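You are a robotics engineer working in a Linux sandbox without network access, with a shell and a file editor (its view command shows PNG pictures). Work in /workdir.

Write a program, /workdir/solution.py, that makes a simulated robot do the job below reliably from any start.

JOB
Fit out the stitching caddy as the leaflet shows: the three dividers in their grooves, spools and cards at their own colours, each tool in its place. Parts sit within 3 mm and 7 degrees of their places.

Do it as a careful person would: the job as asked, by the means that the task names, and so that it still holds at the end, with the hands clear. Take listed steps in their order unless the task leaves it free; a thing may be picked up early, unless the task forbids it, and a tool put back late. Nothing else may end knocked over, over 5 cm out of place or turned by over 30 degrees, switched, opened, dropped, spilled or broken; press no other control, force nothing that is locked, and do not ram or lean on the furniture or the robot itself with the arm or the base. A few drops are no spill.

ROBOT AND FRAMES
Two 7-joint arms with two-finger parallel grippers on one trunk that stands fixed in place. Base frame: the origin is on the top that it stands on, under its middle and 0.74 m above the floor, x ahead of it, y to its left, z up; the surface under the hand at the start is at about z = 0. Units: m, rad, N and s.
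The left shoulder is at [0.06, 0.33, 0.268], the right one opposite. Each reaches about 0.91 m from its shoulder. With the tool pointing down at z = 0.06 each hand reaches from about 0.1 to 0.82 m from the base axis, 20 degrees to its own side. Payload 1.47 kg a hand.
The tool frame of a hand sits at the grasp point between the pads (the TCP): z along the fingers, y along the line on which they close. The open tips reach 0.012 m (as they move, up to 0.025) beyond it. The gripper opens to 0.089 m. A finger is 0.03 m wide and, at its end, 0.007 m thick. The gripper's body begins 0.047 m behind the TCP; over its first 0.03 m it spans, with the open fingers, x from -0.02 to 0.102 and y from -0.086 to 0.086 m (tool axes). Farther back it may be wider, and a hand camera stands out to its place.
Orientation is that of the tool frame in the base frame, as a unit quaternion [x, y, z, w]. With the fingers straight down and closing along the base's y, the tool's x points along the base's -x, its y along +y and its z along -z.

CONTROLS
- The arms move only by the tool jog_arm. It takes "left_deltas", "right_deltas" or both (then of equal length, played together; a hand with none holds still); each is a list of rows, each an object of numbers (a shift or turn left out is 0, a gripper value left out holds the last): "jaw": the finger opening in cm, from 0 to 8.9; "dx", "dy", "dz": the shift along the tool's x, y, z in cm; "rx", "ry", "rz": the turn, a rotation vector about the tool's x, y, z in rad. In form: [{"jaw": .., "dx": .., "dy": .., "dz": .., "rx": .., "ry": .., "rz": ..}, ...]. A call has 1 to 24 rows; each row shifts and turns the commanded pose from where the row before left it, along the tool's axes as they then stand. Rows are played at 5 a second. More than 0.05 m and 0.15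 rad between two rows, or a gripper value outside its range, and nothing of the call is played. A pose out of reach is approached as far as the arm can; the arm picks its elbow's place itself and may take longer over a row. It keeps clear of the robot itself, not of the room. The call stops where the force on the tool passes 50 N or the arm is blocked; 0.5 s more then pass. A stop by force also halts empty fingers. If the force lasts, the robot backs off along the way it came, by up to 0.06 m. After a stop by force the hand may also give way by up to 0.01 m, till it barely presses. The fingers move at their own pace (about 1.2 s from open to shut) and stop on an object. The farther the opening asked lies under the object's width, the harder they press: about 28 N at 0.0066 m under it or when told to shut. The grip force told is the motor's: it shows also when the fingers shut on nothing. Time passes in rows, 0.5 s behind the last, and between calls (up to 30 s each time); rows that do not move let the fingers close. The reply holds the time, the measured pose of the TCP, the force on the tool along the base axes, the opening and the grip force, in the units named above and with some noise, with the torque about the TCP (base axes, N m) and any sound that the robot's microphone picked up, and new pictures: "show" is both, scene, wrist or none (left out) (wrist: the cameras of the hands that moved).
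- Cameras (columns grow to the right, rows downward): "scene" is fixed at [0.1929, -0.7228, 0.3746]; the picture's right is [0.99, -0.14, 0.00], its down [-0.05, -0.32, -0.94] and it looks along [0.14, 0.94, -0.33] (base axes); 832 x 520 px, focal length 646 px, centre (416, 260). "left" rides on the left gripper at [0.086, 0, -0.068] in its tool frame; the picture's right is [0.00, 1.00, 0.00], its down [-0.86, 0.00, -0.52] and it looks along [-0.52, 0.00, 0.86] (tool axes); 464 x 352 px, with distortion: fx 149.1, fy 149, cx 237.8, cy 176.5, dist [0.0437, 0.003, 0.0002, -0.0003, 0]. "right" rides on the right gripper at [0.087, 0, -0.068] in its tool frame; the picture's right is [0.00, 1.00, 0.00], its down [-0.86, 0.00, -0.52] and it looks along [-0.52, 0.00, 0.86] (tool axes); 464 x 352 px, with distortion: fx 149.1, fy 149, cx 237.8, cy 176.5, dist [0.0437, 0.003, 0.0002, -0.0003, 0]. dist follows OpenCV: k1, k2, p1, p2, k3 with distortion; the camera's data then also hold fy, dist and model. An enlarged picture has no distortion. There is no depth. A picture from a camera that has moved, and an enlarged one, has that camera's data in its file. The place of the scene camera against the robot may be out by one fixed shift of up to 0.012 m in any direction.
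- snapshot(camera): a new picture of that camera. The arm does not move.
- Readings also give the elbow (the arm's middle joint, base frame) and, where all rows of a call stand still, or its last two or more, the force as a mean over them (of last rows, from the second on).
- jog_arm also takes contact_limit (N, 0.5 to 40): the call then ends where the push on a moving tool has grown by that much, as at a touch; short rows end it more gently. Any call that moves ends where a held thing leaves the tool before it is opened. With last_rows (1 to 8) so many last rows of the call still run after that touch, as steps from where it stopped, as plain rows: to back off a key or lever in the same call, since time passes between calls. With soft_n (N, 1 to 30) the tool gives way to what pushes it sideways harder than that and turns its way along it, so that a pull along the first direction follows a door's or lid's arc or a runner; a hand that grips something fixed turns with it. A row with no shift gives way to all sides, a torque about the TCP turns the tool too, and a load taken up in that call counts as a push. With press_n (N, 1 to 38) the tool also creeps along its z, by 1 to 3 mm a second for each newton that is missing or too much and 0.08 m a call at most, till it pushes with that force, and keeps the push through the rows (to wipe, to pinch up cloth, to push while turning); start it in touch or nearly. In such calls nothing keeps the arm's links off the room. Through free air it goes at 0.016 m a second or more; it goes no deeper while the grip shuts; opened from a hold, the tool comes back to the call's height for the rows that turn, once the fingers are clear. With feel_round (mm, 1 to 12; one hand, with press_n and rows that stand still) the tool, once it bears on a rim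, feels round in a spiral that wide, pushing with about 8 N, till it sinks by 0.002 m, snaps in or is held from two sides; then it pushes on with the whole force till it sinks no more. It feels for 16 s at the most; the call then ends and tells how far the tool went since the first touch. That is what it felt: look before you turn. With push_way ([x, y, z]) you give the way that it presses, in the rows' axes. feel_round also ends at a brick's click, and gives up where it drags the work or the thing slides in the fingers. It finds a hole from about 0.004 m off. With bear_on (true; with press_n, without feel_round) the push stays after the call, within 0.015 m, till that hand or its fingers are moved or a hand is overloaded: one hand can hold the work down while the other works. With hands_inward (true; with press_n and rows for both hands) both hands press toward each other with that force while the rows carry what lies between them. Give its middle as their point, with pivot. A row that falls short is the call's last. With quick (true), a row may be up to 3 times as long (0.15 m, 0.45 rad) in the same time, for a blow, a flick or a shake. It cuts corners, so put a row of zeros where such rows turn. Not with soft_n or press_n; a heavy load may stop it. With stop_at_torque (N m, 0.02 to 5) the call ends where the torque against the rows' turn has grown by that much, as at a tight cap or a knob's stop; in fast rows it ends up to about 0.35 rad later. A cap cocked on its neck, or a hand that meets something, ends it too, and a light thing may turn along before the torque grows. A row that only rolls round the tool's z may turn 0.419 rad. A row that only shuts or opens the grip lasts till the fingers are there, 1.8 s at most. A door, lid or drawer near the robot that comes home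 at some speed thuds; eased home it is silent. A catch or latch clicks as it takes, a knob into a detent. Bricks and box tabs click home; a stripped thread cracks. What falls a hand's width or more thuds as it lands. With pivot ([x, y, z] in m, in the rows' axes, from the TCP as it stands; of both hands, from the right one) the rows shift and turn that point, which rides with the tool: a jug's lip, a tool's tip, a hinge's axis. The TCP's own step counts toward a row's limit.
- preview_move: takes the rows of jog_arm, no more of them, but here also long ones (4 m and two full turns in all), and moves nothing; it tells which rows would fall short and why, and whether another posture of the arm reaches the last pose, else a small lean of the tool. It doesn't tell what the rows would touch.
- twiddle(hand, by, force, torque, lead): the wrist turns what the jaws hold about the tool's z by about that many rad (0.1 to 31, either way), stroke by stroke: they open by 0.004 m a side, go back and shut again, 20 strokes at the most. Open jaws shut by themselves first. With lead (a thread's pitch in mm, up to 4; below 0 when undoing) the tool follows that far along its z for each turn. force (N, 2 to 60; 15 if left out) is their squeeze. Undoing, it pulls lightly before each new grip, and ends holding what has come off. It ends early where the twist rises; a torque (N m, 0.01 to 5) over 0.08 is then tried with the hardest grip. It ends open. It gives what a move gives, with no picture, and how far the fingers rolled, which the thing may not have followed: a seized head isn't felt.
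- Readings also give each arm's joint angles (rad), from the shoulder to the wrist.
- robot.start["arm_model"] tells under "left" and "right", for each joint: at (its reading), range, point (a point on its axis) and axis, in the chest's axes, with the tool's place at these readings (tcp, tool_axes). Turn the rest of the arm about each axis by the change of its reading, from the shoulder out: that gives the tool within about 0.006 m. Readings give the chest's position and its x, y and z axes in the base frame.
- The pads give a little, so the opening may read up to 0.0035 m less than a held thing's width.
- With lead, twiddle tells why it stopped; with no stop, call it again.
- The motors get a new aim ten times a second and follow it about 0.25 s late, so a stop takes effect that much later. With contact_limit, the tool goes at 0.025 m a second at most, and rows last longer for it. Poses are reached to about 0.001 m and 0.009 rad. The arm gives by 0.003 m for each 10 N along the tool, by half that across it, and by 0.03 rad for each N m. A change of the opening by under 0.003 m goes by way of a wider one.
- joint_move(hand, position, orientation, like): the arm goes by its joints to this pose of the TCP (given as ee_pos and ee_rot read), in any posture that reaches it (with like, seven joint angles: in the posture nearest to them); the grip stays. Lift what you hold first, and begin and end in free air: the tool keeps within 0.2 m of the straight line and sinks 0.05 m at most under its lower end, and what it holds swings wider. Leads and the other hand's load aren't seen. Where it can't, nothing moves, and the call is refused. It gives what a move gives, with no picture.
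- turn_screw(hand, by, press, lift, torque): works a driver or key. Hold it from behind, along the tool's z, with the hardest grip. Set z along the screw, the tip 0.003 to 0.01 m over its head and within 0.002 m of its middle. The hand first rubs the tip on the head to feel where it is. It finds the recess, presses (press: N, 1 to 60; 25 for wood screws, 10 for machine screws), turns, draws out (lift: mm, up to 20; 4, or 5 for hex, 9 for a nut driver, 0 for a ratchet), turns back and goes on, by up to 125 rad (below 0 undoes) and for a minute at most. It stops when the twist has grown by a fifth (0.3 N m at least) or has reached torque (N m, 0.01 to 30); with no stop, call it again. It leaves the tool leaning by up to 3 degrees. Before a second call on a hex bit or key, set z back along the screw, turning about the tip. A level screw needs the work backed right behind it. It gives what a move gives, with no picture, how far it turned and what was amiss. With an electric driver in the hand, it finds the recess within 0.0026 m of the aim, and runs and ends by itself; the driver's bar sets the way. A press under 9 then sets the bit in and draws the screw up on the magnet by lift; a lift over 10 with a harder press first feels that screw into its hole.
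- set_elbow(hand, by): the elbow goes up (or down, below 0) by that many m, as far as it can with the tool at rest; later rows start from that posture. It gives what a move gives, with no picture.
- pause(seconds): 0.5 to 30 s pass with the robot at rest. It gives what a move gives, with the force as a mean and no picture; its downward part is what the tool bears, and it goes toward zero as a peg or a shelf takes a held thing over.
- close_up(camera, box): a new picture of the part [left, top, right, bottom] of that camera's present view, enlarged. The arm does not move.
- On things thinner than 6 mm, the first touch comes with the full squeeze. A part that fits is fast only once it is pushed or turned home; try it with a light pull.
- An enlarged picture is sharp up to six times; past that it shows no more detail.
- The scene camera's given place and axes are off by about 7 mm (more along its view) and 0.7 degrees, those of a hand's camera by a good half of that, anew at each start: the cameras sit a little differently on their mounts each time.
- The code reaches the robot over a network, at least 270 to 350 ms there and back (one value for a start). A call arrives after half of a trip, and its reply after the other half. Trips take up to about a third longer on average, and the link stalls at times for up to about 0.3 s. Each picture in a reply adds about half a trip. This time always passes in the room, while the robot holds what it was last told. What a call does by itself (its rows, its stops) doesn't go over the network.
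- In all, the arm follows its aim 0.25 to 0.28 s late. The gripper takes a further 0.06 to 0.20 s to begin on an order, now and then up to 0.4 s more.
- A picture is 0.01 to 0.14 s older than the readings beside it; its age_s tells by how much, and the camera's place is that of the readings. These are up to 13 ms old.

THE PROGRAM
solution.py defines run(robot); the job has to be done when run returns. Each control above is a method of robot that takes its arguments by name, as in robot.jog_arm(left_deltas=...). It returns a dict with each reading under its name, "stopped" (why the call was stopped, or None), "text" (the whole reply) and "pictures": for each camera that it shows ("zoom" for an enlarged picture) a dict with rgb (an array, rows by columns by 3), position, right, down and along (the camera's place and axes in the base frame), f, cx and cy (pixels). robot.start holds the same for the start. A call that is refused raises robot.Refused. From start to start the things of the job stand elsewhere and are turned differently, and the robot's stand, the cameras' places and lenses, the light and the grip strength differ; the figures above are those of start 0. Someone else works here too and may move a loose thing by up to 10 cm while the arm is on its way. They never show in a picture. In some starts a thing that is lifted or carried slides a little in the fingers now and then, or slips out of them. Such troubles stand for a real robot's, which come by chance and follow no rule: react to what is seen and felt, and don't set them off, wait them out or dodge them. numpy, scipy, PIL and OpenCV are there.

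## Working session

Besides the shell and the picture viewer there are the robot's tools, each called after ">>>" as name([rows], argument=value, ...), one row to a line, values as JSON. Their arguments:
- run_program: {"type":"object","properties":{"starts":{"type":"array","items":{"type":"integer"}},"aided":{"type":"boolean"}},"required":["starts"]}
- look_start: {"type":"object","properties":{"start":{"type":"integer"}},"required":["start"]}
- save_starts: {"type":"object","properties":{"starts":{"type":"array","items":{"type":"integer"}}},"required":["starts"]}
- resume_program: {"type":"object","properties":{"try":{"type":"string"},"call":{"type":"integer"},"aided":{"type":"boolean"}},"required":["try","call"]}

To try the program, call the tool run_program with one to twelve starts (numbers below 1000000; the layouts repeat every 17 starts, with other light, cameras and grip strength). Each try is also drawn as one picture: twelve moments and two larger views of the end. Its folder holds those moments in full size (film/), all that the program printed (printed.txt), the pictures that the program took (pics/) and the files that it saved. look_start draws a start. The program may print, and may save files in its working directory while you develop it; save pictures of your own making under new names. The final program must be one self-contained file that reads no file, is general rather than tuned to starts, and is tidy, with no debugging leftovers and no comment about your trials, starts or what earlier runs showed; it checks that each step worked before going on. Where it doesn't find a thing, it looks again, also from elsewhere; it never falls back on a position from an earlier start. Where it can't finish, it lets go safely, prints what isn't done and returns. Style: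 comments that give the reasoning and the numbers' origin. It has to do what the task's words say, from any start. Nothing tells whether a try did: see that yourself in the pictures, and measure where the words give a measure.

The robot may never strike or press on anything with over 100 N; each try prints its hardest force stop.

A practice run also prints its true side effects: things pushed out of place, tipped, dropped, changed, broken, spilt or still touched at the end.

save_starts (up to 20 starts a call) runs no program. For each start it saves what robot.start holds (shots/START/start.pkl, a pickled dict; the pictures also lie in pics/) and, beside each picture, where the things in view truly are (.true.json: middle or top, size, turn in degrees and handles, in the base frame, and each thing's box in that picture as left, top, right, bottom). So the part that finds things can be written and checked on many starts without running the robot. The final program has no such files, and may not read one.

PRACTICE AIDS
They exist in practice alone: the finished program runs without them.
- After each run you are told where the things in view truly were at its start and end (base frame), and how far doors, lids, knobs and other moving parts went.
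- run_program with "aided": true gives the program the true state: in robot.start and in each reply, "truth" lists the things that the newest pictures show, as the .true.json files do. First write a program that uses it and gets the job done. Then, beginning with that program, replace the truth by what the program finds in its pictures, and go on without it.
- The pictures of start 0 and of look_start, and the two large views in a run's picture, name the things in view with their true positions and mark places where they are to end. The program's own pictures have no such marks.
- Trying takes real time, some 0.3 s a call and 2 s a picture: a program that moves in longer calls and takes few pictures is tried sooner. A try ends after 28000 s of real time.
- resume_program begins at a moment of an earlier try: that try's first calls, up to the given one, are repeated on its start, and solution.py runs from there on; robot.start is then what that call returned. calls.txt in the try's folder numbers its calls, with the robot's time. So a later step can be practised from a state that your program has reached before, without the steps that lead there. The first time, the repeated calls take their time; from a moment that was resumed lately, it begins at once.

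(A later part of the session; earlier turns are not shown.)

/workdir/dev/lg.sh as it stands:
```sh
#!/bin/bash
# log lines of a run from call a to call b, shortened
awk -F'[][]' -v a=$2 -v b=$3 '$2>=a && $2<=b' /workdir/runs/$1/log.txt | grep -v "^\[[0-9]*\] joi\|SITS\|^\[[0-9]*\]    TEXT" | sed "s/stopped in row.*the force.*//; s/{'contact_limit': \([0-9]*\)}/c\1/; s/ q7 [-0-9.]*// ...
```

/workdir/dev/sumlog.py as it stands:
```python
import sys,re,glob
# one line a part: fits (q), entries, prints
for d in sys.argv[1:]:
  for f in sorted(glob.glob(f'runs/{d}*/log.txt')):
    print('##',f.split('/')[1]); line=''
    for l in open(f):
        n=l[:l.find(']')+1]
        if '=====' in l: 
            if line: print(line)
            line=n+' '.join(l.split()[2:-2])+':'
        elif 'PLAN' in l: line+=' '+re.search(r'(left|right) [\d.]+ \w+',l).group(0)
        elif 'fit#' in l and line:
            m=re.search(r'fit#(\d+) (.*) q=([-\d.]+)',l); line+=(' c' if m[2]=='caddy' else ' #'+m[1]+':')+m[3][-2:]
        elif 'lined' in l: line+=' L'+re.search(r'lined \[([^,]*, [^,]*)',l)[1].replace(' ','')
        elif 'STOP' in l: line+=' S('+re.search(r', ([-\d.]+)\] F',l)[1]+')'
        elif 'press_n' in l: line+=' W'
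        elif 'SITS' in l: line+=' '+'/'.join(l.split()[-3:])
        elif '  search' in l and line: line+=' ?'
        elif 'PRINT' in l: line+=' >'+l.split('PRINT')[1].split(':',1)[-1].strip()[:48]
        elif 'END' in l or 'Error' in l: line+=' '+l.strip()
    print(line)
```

>>> run_program(starts=[3,6], aided=true)

```text
start 3: the program ran to its end; ended at 2956 s after 1572 calls; force stops 0; side effects: none; picture: runs/018_start3/film.png
truly, at the start (base frame, m): stitching caddy middle [0.305, 0.03, 0.021], turned -90.0 degrees; handle divider middle [0.476, 0.03, 0.037], turned -90.0 degrees; short divider middle [0.43, 0.113, 0.014], turned -90.0 degrees; short divider middle [0.43, -0.053, 0.014], turned -90.0 degrees; silk spool middle [0.396, 0.331, 0.02], turned 81.0 degrees; silk spool middle [0.114, 0.143, 0.02], turned 80.0 degrees; silk spool middle [0.205, 0.262, 0.02], turned -31.0 degrees; silk spool middle [0.291, 0.241, 0.02], turned -41.0 degrees; floss card middle [0.259, -0.203, 0.023], turned -90.0 degrees; floss card middle [0.259, -0.157, 0.023], turned -90.0 degrees; floss card middle [0.331, -0.203, 0.023], turned -90.0 degrees; floss card middle [0.331, -0.157, 0.023], turned -90.0 degrees; barrel pincushion middle [0.431, 0.263, 0.024], turned 27.0 degrees; needle case middle [0.193, 0.065, 0.034], turned 63.0 degrees; steel thimble middle [0.478, -0.31, 0.011], turned -30.0 degrees; caddy leaflet middle [0.613, 0.008, 0.133], turned -91.0 degrees
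truly, at the end (base frame, m): stitching caddy middle [0.306, 0.03, 0.021], turned -90.0 degrees; handle divider middle [0.476, 0.03, 0.037], turned -90.0 degrees; short divider middle [0.399, 0.103, 0.003], turned -91.0 degrees; short divider middle [0.399, -0.048, 0.003], turned -94.0 degrees; silk spool middle [0.341, 0.124, 0.028], turned 18.0 degrees; silk spool middle [0.341, 0.088, 0.028], turned 107.0 degrees; silk spool middle [0.269, 0.124, 0.028], turned 159.0 degrees; silk spool middle [0.269, 0.088, 0.028], turned -55.0 degrees; floss card middle [0.342, -0.029, 0.031], turned -89.0 degrees; floss card middle [0.342, -0.065, 0.031], turned 90.0 degrees; floss card middle [0.271, -0.029, 0.031], turned -90.0 degrees; floss card middle [0.27, -0.065, 0.031], turned -90.0 degrees; barrel pincushion middle [0.27, 0.03, 0.032], turned -18.0 degrees; needle case middle [0.342, 0.047, 0.042], turned 79.0 degrees; steel thimble middle [0.343, 0.012, 0.039], turned -27.0 degrees; folded t-shirt middle [0.346, 0.516, 0.03], turned -89.0 degrees
short divider: let go for practice
short divider: no hand can take it where it is
short divider: let go for practice
short divider: no hand can take it where it is
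green spool: let go for practice
yellow spool: let go for practice
red spool: let go for practice
teal card: let go for practice
orange card: let go for practice
purple card: let go for practice
purple card: it is not where it was
thimble: let go for practice
needle case: let go for practice
short divider: no hand can take it where it is
short divider: no hand can take it where it is
short divider: no hand can take it where it is
short divider: no hand can take it where it is
short divider: no hand can take it where it is
short divider: no hand can take it where it is
short divider: no hand can take it where it is
short divider: no hand can take it where it is
not done: short divider, short divider, handle divider

start 6: the program ran to its end; ended at 4004 s after 2201 calls; force stops 0; side effects: none; picture: runs/018_start6/film.png
truly, at the start (base frame, m): stitching caddy middle [0.256, 0.372, 0.021], turned -86.0 degrees; handle divider middle [0.426, 0.38, 0.037], turned -90.0 degrees; short divider middle [0.38, 0.463, 0.014], turned -90.0 degrees; short divider middle [0.38, 0.297, 0.014], turned -90.0 degrees; silk spool middle [0.263, 0.671, 0.02], turned 54.0 degrees; silk spool middle [0.118, 0.509, 0.02], turned 155.0 degrees; silk spool middle [0.129, 0.593, 0.02], turned -32.0 degrees; silk spool middle [0.195, 0.543, 0.02], turned -145.0 degrees; floss card middle [0.209, 0.147, 0.023], turned -90.0 degrees; floss card middle [0.209, 0.193, 0.023], turned -90.0 degrees; floss card middle [0.281, 0.147, 0.023], turned -90.0 degrees; floss card middle [0.281, 0.193, 0.023], turned -90.0 degrees; barrel pincushion middle [0.011, 0.592, 0.024], turned -47.0 degrees; needle case middle [0.366, 0.153, 0.034], turned -172.0 degrees;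 spindle gear middle [0.325, -0.01, 0.037], turned -90.0 degrees; crank handle middle [0.4, -0.058, 0.02], turned -90.0 degrees
truly, at the end (base frame, m): stitching caddy middle [0.256, 0.372, 0.021], turned -86.0 degrees; handle divider middle [0.426, 0.38, 0.037], turned -90.0 degrees; short divider middle [0.351, 0.462, 0.003], turned -91.0 degrees; short divider middle [0.319, 0.308, 0.039], turned -87.0 degrees; silk spool middle [0.285, 0.47, 0.028], turned 24.0 degrees; silk spool middle [0.287, 0.433, 0.028], turned 111.0 degrees; silk spool middle [0.212, 0.463, 0.028], turned 94.0 degrees; silk spool middle [0.215, 0.428, 0.028], turned -175.0 degrees; floss card middle [0.296, 0.316, 0.031], turned -86.0 degrees; floss card middle [0.299, 0.28, 0.031], turned -86.0 degrees; floss card middle [0.267, 0.246, 0.023], turned -87.0 degrees; floss card middle [0.228, 0.275, 0.031], turned -86.0 degrees; barrel pincushion middle [0.219, 0.369, 0.032], turned -62.0 degrees; needle case middle [0.251, 0.051, 0.009], turned 0.0 degrees; steel thimble middle [0.292, 0.357, 0.039], turned -162.0 degrees; spindle gear middle [0.325, -0.01, 0.037], turned -90.0 degrees
short divider: let go for practice
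short divider: no hand can take it where it is
short divider: let go for practice
short divider: no hand can take it where it is
green spool: it is not where it was
green spool: let go for practice
yellow spool: let go for practice
teal card: let go for practice
orange card: let go for practice
orange card: no hand can take it where it is
thimble: let go for practice
needle case: let go for practice
pincushion: let go for practice
short divider: no hand can take it where it is
short divider: no hand can take it where it is
orange card: no hand can take it where it is
pink card: it is not in the fingers as it was
short divider: no hand can take it where it is
short divider: no hand can take it where it is
orange card: no hand can take it where it is
budget
```

```bash
cd /workdir; python3 dev/sumlog.py 018 | cut -c1-420
```

```text
## 018_start3
[45]short divider: left 0.91 set_in #21:91 #22:93 >let go for practice #23:24 #24:43 ? #25:35 ? #26:84 >no hand can take it where it is
[95]short divider: left 1.34 set_in #27:89 #28:90 >let go for practice #29:19 #30:42 ? #31:39 ? #32:85 >no hand can take it where it is
[144]blue spool: left 0.23 set_in #33:81 #34:79 c83 #36:77 c80 #38:79 L-0.38,0.47 S(62.3) c83 #40:83 True/1.0/0.1
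[171]green spool: left 2.03 set_in #41:93 #42:85 >let go for practice #43:21 #44:00 ? ? #45:71 left 2.9 set_down #46:81 #47:78 S(36.9) #48:20 #49:00 ? ? #50:77 left 0.35 set_down #51:76 #52:70 S(31.8) #53:14 #54:00 ? ? #55:81 right 6.64 set_down #56:81 #57:65 S(39.4) #58:42 ? ? #59:75 right 2.11 set_in #60:87 #61:81 c75 #63:74 c67 #65:81 L0.19,0.03 S(61.0) c64 #67:79 True/1.0/0.2
[407]yellow spool: left 2.07 set_in #68:93 #69:87 >let go for practice #70:22 #71:00 ? ? #72:84 left 0.04 set_in #73:87 #74:88 c81 #76:79 c76 #78:77 L-0.38,0.15 S(62.5) c75 #80:88 True/0.8/0.1
[482]red spool: left 1.6 set_in #81:90 #82:91 >let go for practice #83:14 #84:85 ? #85:87 ? #86:87 left 1.6 set_in #87:89 #88:90 c84 #90:88 c79 #92:84 L-0.88,-0.05 S(62.0) c85 #94:79 True/1.1/0.3
[559]teal card: right 0.06 set_in #95:88 #96:83 >let go for practice #97:35 #98:36 #99:28 #100:89 #101:89 #102:86 ? #103:86 #104:87 #105:87 ? #106:87 right 0.07 set_in #107:88 #108:82 c81 #110:88 c78 #112:83 L-0.01,-0.37 S(68.5) c75 #114:88 #115:79 #116:28 True/0.6/0.3
[636]orange card: right 0.08 set_in #117:92 #118:86 >let go for practice #119:36 #120:33 #121:34 #122:28 #123:26 #124:28 ? ? #125:36 ? ? #126:41 #127:40 #128:39 #129:39 #130:26 #131:23 #132:27 ? ? #133:55 ? #134:20 #135:46 #136:49 #137:43 #138:40 #139:34 #140:43 ? ? #141:84 right 4.34 set_in #142:83 #143:80 c76 #145:71 c71 #147:86 L2.78,1.47 S(83.8) W S(74.9) c70 #149:83 #150:43 #151:49 True/0.6/0.5
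[818]purple card: right 0.31 set_in #152:91 #153:83 >let go for practice #154:31 #155:37 #156:29 #157:29 #158:29 #159:28 ? #160:23 #161:18 #162:21 ? #163:76 left 7.18 hand_over #164:82 #165:76 #166:59 #167:52 >it is not where it was S(27.8) #168:00 #169:62 #170:00 #171:39 #172:37 #173:42 ? ? #174:73 left 4.43 hand_over #175:78 #176:73 #177:66 #178:62 c84 #180:85 c78 #182:74 L0.48,-0.15 S(68.9) c62 #184:77 #185:77 #18
[979]pink card: right 0.33 set_in #187:93 #188:83 c85 #190:90 c72 #192:81 L0.53,0.3 S(68.4) c62 #194:80 #195:57 #196:26 True/0.5/0.2
[1008]thimble: right 0.93 set_in #197:60 #198:59 >let go for practice #199:39 #200:00 ? ? #201:67 right 0.64 set_in #202:64 #203:63 c83 #205:82 c70 #207:95 L0.86,0.68 S(57.2) c70 #209:87 True/1.3/0.9
[1087]needle case: left 0.54 set_in #210:93 #211:89 >let go for practice #212:43 #213:00 ? #214:27 ? #215:84 right 0.01 set_in #216:86 #217:87 c80 #219:80 c78 #221:76 L0.38,-0.04 S(80.7) c69 #223:89 True/0.6/0.2
[1163]pincushion: left 0.06 set_in #224:95 #225:96 c84 #227:86 c83 #229:77 L-0.53,0.1 S(52.4) c68 #231:95 True/1.2/0.7
[1193]inspect: c83 #233:89 True/0.3/0.4 #234:83 True/0.3/1.0 #235:80 True/0.5/1.0 #236:89 True/0.6/1.4 #237:70 #238:85 #239:71 False/2.5/7.3 #240:80 #241:77 #242:53 True/0.4/0.3 #243:86 #244:55 #245:85 True/0.4/0.6 #246:85 #247:86 #248:54 True/0.6/1.3 #249:79 True/1.0/1.2 #250:85 True/0.5/0.5 #251:94 True/0.9/0.9
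[1205]short divider: #252:24 #253:40 ? ? #254:85 >no hand can take it where it is
[1238]short divider: #255:17 #256:45 ? #257:33 ? #258:85 >no hand can take it where it is
[1269]teal card: #259:56 #260:82 #261:41 #262:26 #263:24 #264:30 ? #265:62 #266:84 #267:31 ? #268:84 right 0.3 set_in #269:84 #270:86 c81 #272:92 c78 #274:83 L0.36,0.51 S(68.3) c72 #276:84 #277:84 #278:40 True/0.7/0.4
[1332]inspect: c84 #280:87 True/0.6/0.4 #281:87 True/0.5/1.1 #282:83 True/0.8/1.1 #283:86 True/0.7/1.4 #284:78 #285:69 #286:78 True/1.1/0.6 #287:80 #288:78 #289:51 True/0.5/0.2 #290:85 #291:54 #292:85 True/0.5/0.7 #293:85 #294:84 #295:52 True/0.4/0.1 #296:78 True/1.1/0.5 #297:82 True/0.5/0.7 #298:92 True/0.9/0.7
[1344]short divider: #299:17 #300:33 ? ? #301:86 >no hand can take it where it is
[1377]short divider: #302:18 #303:46 ? #304:49 ? #305:85 >no hand can take it where it is
[1408]inspect: c82 #307:89 True/0.4/0.8 #308:84 True/0.4/1.0 #309:83 True/0.7/0.8 #310:89 True/0.6/1.2 #311:75 #312:67 #313:77 True/1.2/0.4 #314:81 #315:83 #316:57 True/0.6/0.5 #317:87 #318:50 #319:86 True/0.5/0.5 #320:86 #321:84 #322:51 True/0.3/0.4 #323:78 True/1.2/0.7 #324:86 True/0.5/0.6 #325:93 True/0.8/0.8
[1420]short divider: #326:17 #327:32 ? ? #328:84 >no hand can take it where it is
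[1452]short divider: #329:17 #330:45 ? #331:41 ? #332:84 >no hand can take it where it is
[1483]inspect: c83 #334:91 True/0.6/0.5 #335:81 True/0.4/1.0 #336:82 True/0.8/1.0 #337:88 True/0.7/1.3 #338:81 #339:70 #340:80 True/0.9/0.5 #341:81 #342:79 #343:60 True/0.4/0.3 #344:83 #345:56 #346:82 True/0.5/0.5 #347:88 #348:87 #349:51 True/0.5/0.1 #350:75 True/1.2/0.4 #351:84 True/0.7/0.6 #352:90 True/0.9/0.6
[1495]short divider: #353:18 #354:35 ? ? #355:85 >no hand can take it where it is
[1527]short divider: #356:13 #357:42 ? #358:36 ? #359:84 >no hand can take it where it is
[1558]inspect: c83 #361:86 True/0.3/0.4 #362:85 True/0.2/0.9 #363:84 True/0.5/1.0 #364:91 True/0.6/1.4 #365:82 #366:70 #367:81 True/1.0/0.6 #368:81 #369:78 #370:52 True/0.5/0.1 #371:85 #372:51 #373:84 True/0.2/0.7 #374:87 #375:86 #376:59 True/0.5/0.3 #377:75 True/1.2/0.6 #378:84 True/0.5/0.6 #379:88 True/1.1/0.6 >short divider, short divider, handle divider [1572] END cpu 674 MB 406
## 018_start6
[41]short divider: left 1.7 set_in #18:94 #19:91 >let go for practice #20:24 #21:34 ? #22:36 ? #23:88 >no hand can take it where it is
[90]short divider: left 3.04 set_in #24:96 #25:92 >let go for practice #26:22 #27:37 ? ? #28:87 >no hand can take it where it is
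[139]blue spool: left 1.32 set_in #29:91 #30:84 c79 #32:75 c88 #34:73 L0.09,-0.01 S(83.0) W S(60.7) c88 #36:85 True/0.8/0.2
[169]green spool: left 4.31 set_in #37:94 #38:44 >it is not where it was #39:15 #40:00 ? ? #41:87 left 3.99 set_in #42:94 #43:92 >let go for practice #44:20 #45:00 ? ? #46:78 left 2.92 set_in #47:91 #48:87 c83 #50:86 c86 #52:84 L0.84,-0.05 S(61.1) c79 #54:92 True/1.0/0.1
[291]yellow spool: left 1.79 set_in #55:93 #56:89 >let go for practice #57:25 #58:00 ? #59:14 ? #60:87 left 0.72 set_in #61:91 #62:88 c75 #64:79 c82 #66:78 L0.45,0.11 S(62.3) c76 #68:88 True/0.9/0.0
[365]red spool: left 4.31 set_in #69:95 #70:88 c78 #72:84 c67 #74:81 L-0.03,0.42 S(61.0) c67 #76:85 True/0.9/0.4
[391]teal card: left 1.36 set_in #77:97 #78:92 >let go for practice #79:37 #80:44 #81:36 #82:93 #83:73 #84:71 ? #85:88 #86:89 #87:88 ? #88:89 left 1.36 set_in #89:92 #90:93 c85 #92:80 c79 #94:82 L0.76,-0.07 S(73.5) c70 #96:86 #97:85 #98:86 True/0.6/0.3
[465]orange card: left 1.48 set_in #99:94 #100:95 >let go for practice #101:39 #102:39 #103:36 #104:33 #105:42 #106:28 ? ? #107:62 >no hand can take it where it is
[512]purple card: left 1.29 set_in #108:95 #109:88 c71 #111:90 c60 #113:69 L0.97,-0.08 S(70.3) c68 #115:89 #116:35 #117:55 True/0.6/0.2
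[541]pink card: left 0.72 set_in #118:94 #119:84 c78 #121:94 c61 #123:74 L-0.12,0.5 S(66.9) c57 #125:92 #126:24 #127:33 True/0.7/0.2
[571]thimble: left 2.73 set_in #128:78 #129:79 >let go for practice #130:53 #131:00 ? ? ? #132:74 left 3.07 set_in #133:84 #134:71 c64 #136:87 S(88.7) c65 #138:84 L-0.12,-0.72 S(88.6) W S(70.8) W S(69.6) W S(56.8) c63 #140:90 True/1.0/1.7
[665]needle case: left 0.3 set_in #141:97 #142:94 >let go for practice #143:39 #144:09 ? #145:03 ? #146:93 right 0.12 set_down #147:93 #148:94 S(28.5) #149:00 #150:03 ? ? #151:86 right 1.04 set_down #152:98 #153:95 S(33.3) #154:66 #155:04 ? ? #156:86 left 0.86 set_down #157:95 #158:90 S(25.5) #159:00 #160:02 ? ? #161:94 right 1.7 set_down #162:91 #163:86 S(28.8) #164:00 #165:02 ? ? #166:89 left 2.06 set_down #167:91 
[1055]pincushion: left 4.46 set_in #180:00 #181:99 >let go for practice #182:41 #183:00 ? ? #184:98 left 0.98 set_down #185:97 #186:92 S(45.3) #187:51 #188:00 ? ? #189:99 left 3.95 set_in #190:99 #191:99 c90 #193:81 c69 #195:78 L-0.84,-0.42 S(50.7) c81 #197:93 True/0.8/0.2
[1190]inspect: c85 #199:87 True/0.9/0.2 #200:90 True/1.0/0.4 #201:84 True/1.0/0.3 #202:88 True/0.7/1.4 #203:85 #204:85 #205:84 True/0.3/0.3 #206:81 #207:70 #208:79 True/0.9/1.0 #209:84 #210:53 #211:86 False/3.0/6.5 #212:88 True/1.2/1.0 #213:93 True/1.1/0.3
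[1202]short divider: #214:28 #215:38 ? #216:32 ? #217:88 >no hand can take it where it is
[1233]short divider: #218:28 #219:43 ? ? #220:88 >no hand can take it where it is
[1264]orange card: #221:36 #222:37 #223:32 #224:35 #225:25 #226:30 ? ? #227:63 >no hand can take it where it is
[1295]pink card: #228:59 #229:53 #230:87 #231:23 #232:20 #233:19 ? #234:38 #235:34 #236:76 ? #237:76 left 0.77 set_in #238:77 #239:74 c73 #241:91 c67 #243:44 >it is not in the fingers as it was S(60.4) #244:25 #245:23 #246:26 #247:26 #248:24 #249:25 ? ? #250:90 left 0.32 set_in #251:93 #252:93 c71 #254:00 c68 #256:51 L0.12,0.31 S(67.5) c57 #258:68 #259:31 #260:26 True/0.5/0.2
[1415]needle case: #261:00 #262:02 ? ? #263:93 left 0.02 set_down #264:93 #265:92 S(27.2) #266:00 #267:09 ? #268:11 ? #269:89 left 1.01 set_down #270:92 #271:89 S(31.0) #272:00 #273:03 ? ? #274:93 left 0.02 set_down #275:93 #276:93 S(26.4) #277:00 #278:17 ? #279:11 ? #280:84 left 0.12 set_down #281:89 #282:85 S(25.9) #283:00 #284:03 ? ? #285:93 left 1.32 set_down #286:90 #287:95 S(30.5) #288:00 #289:20 ? #290:13 ? #2
[1841]inspect: c86 #305:88 True/0.8/0.2 #306:89 True/0.8/0.5 #307:81 True/0.7/1.1 #308:87 True/0.7/1.4 #309:82 #310:83 #311:84 True/0.6/0.4 #312:74 #313:61 #314:72 True/0.8/0.5 #315:81 #316:53 #317:50 True/0.7/0.2 #318:91 True/1.1/1.1 #319:92 True/1.0/0.5
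[1853]short divider: #320:29 #321:33 ? #322:36 ? #323:88 >no hand can take it where it is
[1884]short divider: #324:29 #325:39 ? ? #326:89 >no hand can take it where it is
[1915]orange card: #327:36 #328:36 #329:32 #330:38 #331:30 #332:33 ? ? #333:59 >no hand can take it where it is
[1946]needle case: #334:00 #335:00 ? ? #336:92 right 1.15 set_down #337:94 #338:86 S(30.8) #339:00 #340:02 ? ? #341:96 left 0.01 set_down #342:92 #343:85 S(26.6) #344:40 #345:05 ? ? #346:91 left 1.04 set_down #347:96 #348:89 S(31.7) #349:00 #350:00 ? ? #351:92 right 0.39 set_down #352:92 #353:91 S(27.6) #354:00 #355:02 ? ? #356:94 right 1.16 set_down #357:95 [2201] END cpu 700 MB 490
```

View /workdir/runs/018_start6/film.png

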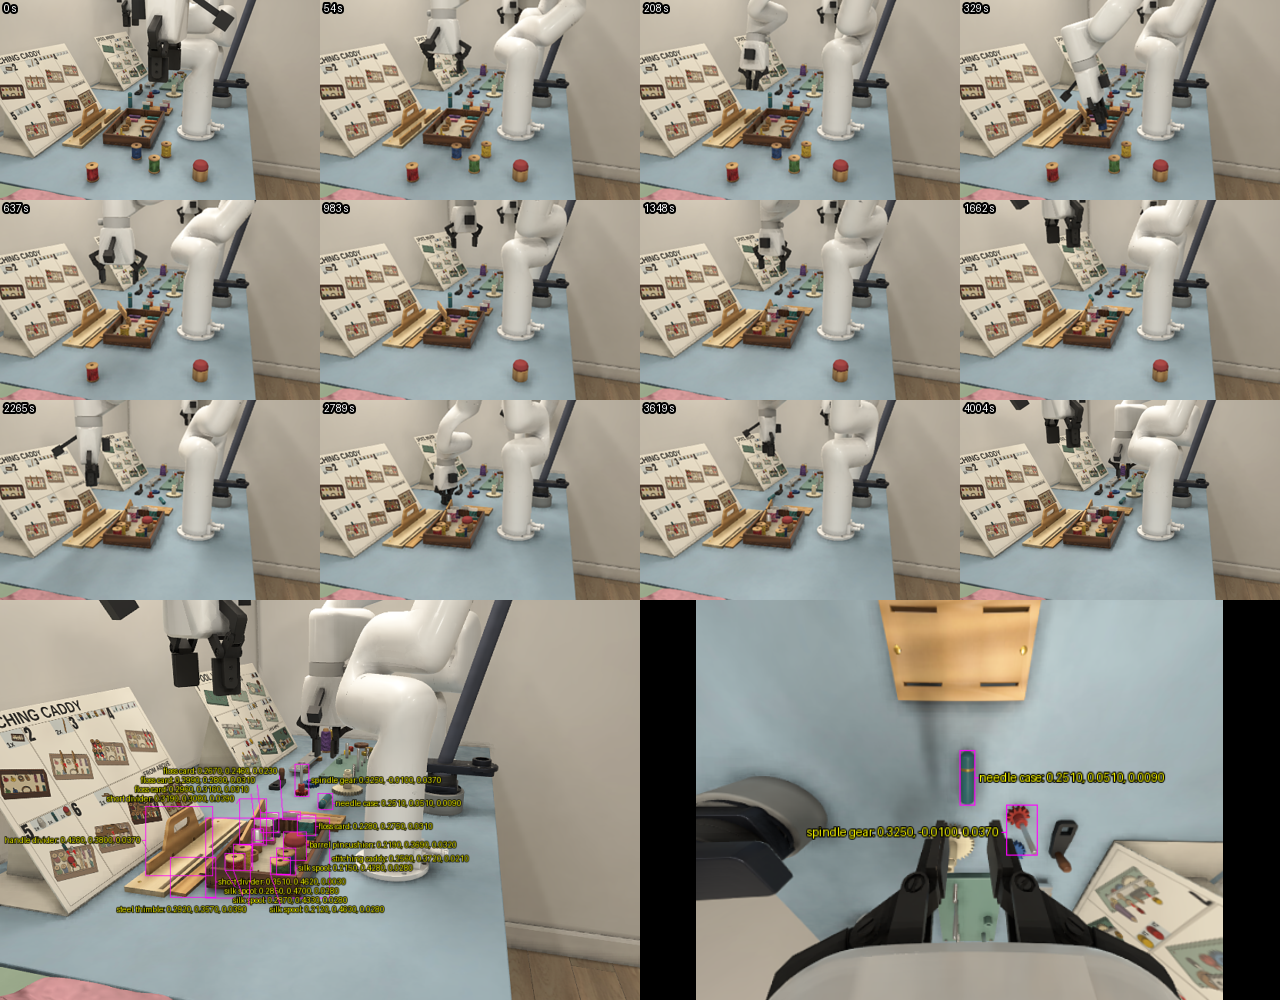

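```bash
cd /workdir; for f in runs/01[2-7]_*/log.txt; do awk -v f=$f '/=====/{p=$3" "$4} /left the tool/&&/ jog /{print f, p, substr($0,1,150)} /PLAN/{pl=$0}' $f; done | sed 's/runs.//; s/.log.txt//; s/F \[[^]]*\]//; s/q7.*row/row/' | cut -c1-170; grep -c PLAN runs/01[2-7]_*/log.txt | tr '\n' ' ' | sed 's/runs.//g; s/.log.txt//g'; dev/lg.sh 018_start6 700 780 200 | grep -v "trial\|met " | head -60
```

```text
012_start2 green spool [207] jog l 15  t 363.9 [345.7, 216.9, 116.0]  o 21.8 0.0 row 9 (left hand): the held thing left the tool
016_start1 short divider [608] jog r 24  t 1611.1 [384.3, -121.2, 99.3]  o 0.0 22.6 row 10 (right hand): the held thing left the to
016_start2 pincushion cpu [1676] jog l 16  t 2866.7 [303.6, 286.3, 112.1]  o 25.6 0.1 row 1 (left hand): the held thing left the tool;
016_start5 teal card [486] jog r 2  t 947.0 [332.7, 145.3, 77.9]  o 0.0 22.8 row 2 (right hand): the held thing left the tool; t
017_start0 pink card [305] jog l 19  t 643.7 [323.7, -104.0, 95.8]  o 0.0 22.4 row 11 (left hand): the held thing left the tool; 
017_start0 thimble cpu [463] jog l 24  t 954.2 [271.5, -185.1, 54.9]  o 6.0 0.0 row 8 (left hand): the held thing left the tool; 
017_start0 thimble cpu [789] jog r 21  t 1579.4 [421.2, -87.5, 82.9]  o 5.8 0.1 row 12 (right hand): the held thing left the tool
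017_start1 pincushion cpu [611] jog r 24  t 1239.2 [375.6, -91.7, 69.6]  o 25.7 0.0 row 12 (right hand): the held thing left the tool
017_start2 yellow spool [225] jog l 10  t 485.5 [328.8, 82.7, 100.2]  o 17.6 0.1 row 10 (left hand): the held thing left the too
017_start2 yellow spool [273] jog l 24  t 578.9 [343.4, 168.5, 89.4]  o 18.1 0.1 row 7 (left hand): the held thing left the tool; th
017_start5 handle divider [495] jog l 17  t 1041.0 [370.6, 334.3, 144.3]  o 0.1 22.5 row 10 (left hand): the held thing left the to
012_start0:17 012_start1:11 012_start2:12 012_start3:16 014_start0:4 014_start3:5 015_start0:0 016_start0:5 016_start1:12 016_start12:20 016_start2:18 016_start5:15 016_start9:19 017_start0:23 017_start1:29 017_start12:16 017_start2:25 017_start5:16 017_start9:16 [702]   search needle case 12 [(0.68,0.98,[349.0,184.0,9.0],90),(0.5,0.79,[348.0,181.0,10.0],92),(0.15,0.39,[360.0,207.0,34.0],175),(0.06,0.19,[358.0,207.0,10.0],89)] cpu 255 TRUE off [1.6,0.3,-0.2] t
[703] jog l 3  [368.3,237.9,200.8] F [0.3,-0.1,-1.1] o 88.5 0.0  
[706] jog l 12  [346.8,173.9,179.2] F [0.7,0.5,-1.1] o 88.5 0.1  
[709] jog l 12  [357.5,180.3,199.5] F [0.3,0.6,0.2] o 88.5 0.1  
[712] jog l 12  [355.9,193.0,178.8] F [0.1,-0.3,0.3] o 88.5 0.1  
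[713]   search needle case 3 [(0.67,0.93,[349.0,184.0,9.0],90),(0.41,0.64,[349.0,182.0,9.0],87),(0.17,0.34,[352.0,177.0,21.0],117),(0.04,0.13,[349.0,180.0,34.0],0)] cpu 258 TRUE off [1.5,0.1,-0.0] til
[713]   fit#146 found q=0.93
[714] jog l 4  [356.8,193.7,220.7] F [0.1,0.4,0.2] o 88.5 0.0  
[718] PLAN needle case right 0.12 set_down pick [349.0,184.0,26.0] [1.06,0.59,0.12] place [400.0,52.0,31.0] [0.84,0.51,0.2] z [0.0,0.0,-1.0] [0.0,0.0,-1.0] gap 0.011 cpu 266
[719] jog r 1  [239.4,-19.0,259.8] F [0.2,-0.7,-0.6] o 28.8 0.1  
[721] jog r 9  [304.5,201.2,133.3] F [0.3,-0.7,-0.3] o 28.8 0.1  
[722]   fit#147 needle case q=0.93 moved [-1.5,-1.1,1.8] rot [-0.4,-0.5,0.0] TRUE off [0.0,-1.2,-1.8] tilt 90 yaw -22.0
[723] jog r 4  [352.7,183.7,133.8] F [0.1,0.6,-0.2] o 28.8 0.0  
[724] jog r 24 c8 [352.5,184.0,69.1] F [-0.1,-0.1,0.5] o 28.8 0.0  
[725] jog r 6 c8 [352.1,184.6,59.0] F [-0.6,-0.3,0.4] o 28.8 0.0  
[726]   fit#148 needle case q=0.94 moved [0.2,-0.1,-0.3] rot [0.1,0.5,0.0] TRUE off [-0.0,-0.8,-1.3] tilt 90 yaw -22.0
[727] jog r 14 c3 [352.7,184.9,28.3] F [-0.4,0.5,-0.1] o 28.8 0.0  
[728] jog r 1  [352.6,184.9,28.3] F [1.1,1.1,0.6] o 18.1 27.6  
[729] jog r 7 c12 [352.9,185.2,43.5] F [0.0,0.7,-0.6] o 18.1 27.5  
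[730] jog r 11  [402.4,50.1,42.1] F [-0.5,0.0,-0.4] o 18.1 28.2  
[731] jog r 11 c3 [401.5,52.2,28.5] F [-0.6,-0.1,0.0] o 18.1 27.7 STOP 
[732] jog r 1  [400.8,51.0,28.3] F [0.0,-0.2,-0.5] o 18.8 0.0  
[733] jog r 1  [400.9,51.0,28.3] F [0.0,0.3,-0.1] o 29.2 0.0  
[734] jog r 11 c4 [400.8,51.0,56.7] F [-0.7,0.5,1.0] o 29.2 0.0  
[735] jog r 4  [400.1,47.9,138.7] F [-0.8,1.2,0.5] o 29.2 0.1  
[736] jog r 5  [400.7,45.9,222.2] F [0.3,0.2,0.7] o 29.2 0.1  
[740] jog l 12  [394.8,41.5,177.9] F [-0.3,-0.4,0.3] o 88.5 0.0  
[746] jog l 12  [407.5,46.1,198.8] F [0.3,-0.3,-0.1] o 88.5 0.0  
[752] jog l 12  [409.2,59.7,180.1] F [0.2,0.9,-1.1] o 88.5 0.0  
[756]   search needle case 12 [(0.7,0.95,[399.0,50.0,9.0],90),(0.44,0.68,[398.0,47.0,9.0],88),(0.13,0.33,[387.0,28.0,33.0],0),(0.0,0.0,[391.0,35.0,3.0],91)] cpu 274 TRUE off [0.5,0.2,0.3] tilt 90 yaw 
[757] jog l 3  [409.7,60.6,200.4] F [0.4,-0.5,-0.3] o 88.5 0.0  
[760] jog l 12  [392.2,38.2,179.9] F [-0.5,0.1,0.1] o 88.5 0.1  
[763] jog l 12  [407.5,44.1,199.9] F [0.1,-0.1,0.5] o 88.5 0.0  
[766] jog l 12  [406.9,56.6,180.9] F [0.7,0.2,-0.2] o 88.5 0.0  
[767]   search needle case 3 [(0.62,0.86,[400.0,50.0,9.0],90),(0.37,0.59,[398.0,47.0,9.0],89),(0.19,0.41,[413.0,74.0,8.0],86),(0.09,0.21,[401.0,49.0,9.0],91)] cpu 277 TRUE off [0.4,0.4,0.1] tilt 90 ya
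[767]   fit#151 found q=0.86
[768] jog l 4  [405.8,58.8,220.3] F [-0.8,0.2,0.7] o 88.5 0.0  
[772] PLAN needle case right 1.04 set_down pick [400.0,49.0,31.0] [0.84,0.51,0.21] place [480.0,22.0,36.0] [0.7,0.55,0.35] z [-0.01,0.01,-1.0] [0.0,0.0,-1.0] gap 0.011 cpu 282
[773] jog r 1  [305.0,-66.1,260.0] F [-0.4,-0.1,0.9] o 29.2 0.0  
[775] jog r 7  [357.2,74.2,137.6] F [0.1,0.2,-0.4] o 29.2 0.1  
[776]   fit#152 needle case q=0.98 moved [-0.7,-1.0,1.3] rot [-0.2,0.2,0.0] TRUE off [-1.0,-0.3,-0.4] tilt 90 yaw -29.0
[777] jog r 4  [401.5,50.2,138.8] F [0.5,0.1,-0.2] o 29.2 0.2  
[778] jog r 24 c8 [401.4,50.0,73.9] F [-1.2,0.6,0.4] o 29.2 0.1  
[779] jog r 8 c8 [402.3,49.9,56.2] F [-0.1,0.7,-0.1] o 29.2 0.0  
[780]   fit#153 needle case q=0.95 moved [-0.1,0.0,0.0] rot [0.0,0.2,-0.0] TRUE off [-1.0,-0.3,-0.4] tilt 90 yaw -29.0
```

```bash
cd /workdir; ls; ls runs | tail -20; wc -l src/*.py dev/hooks.py; cat dev/build.sh
```

```text
dev
pics
runs
shots
solution.py
src
start0
012_start2
012_start3
013_start0
014_start0
014_start3
015_start0
016_start0
016_start1
016_start12
016_start2
016_start5
016_start9
017_start0
017_start1
017_start12
017_start2
017_start5
017_start9
018_start3
018_start6
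    78 src/10_geometry.py
   227 src/20_shape.py
   172 src/30_things.py
    33 src/35_gripper.py
   217 src/40_views.py
   212 src/50_search.py
   247 src/60_hand.py
   315 src/70_scene.py
    52 src/75_grips.py
   419 src/80_job.py
   117 dev/hooks.py
  2089 total
#!/bin/bash
cd /workdir
if [ "$1" = final ]; then cat src/*.py > solution.py; else cat src/*.py dev/hooks.py > solution.py; [ -n "$1" ] && echo "_CFG.update($1)" >> solution.py; fi
python3 -m py_compile solution.py && wc -l solution.py; rm -rf __pycache__
```

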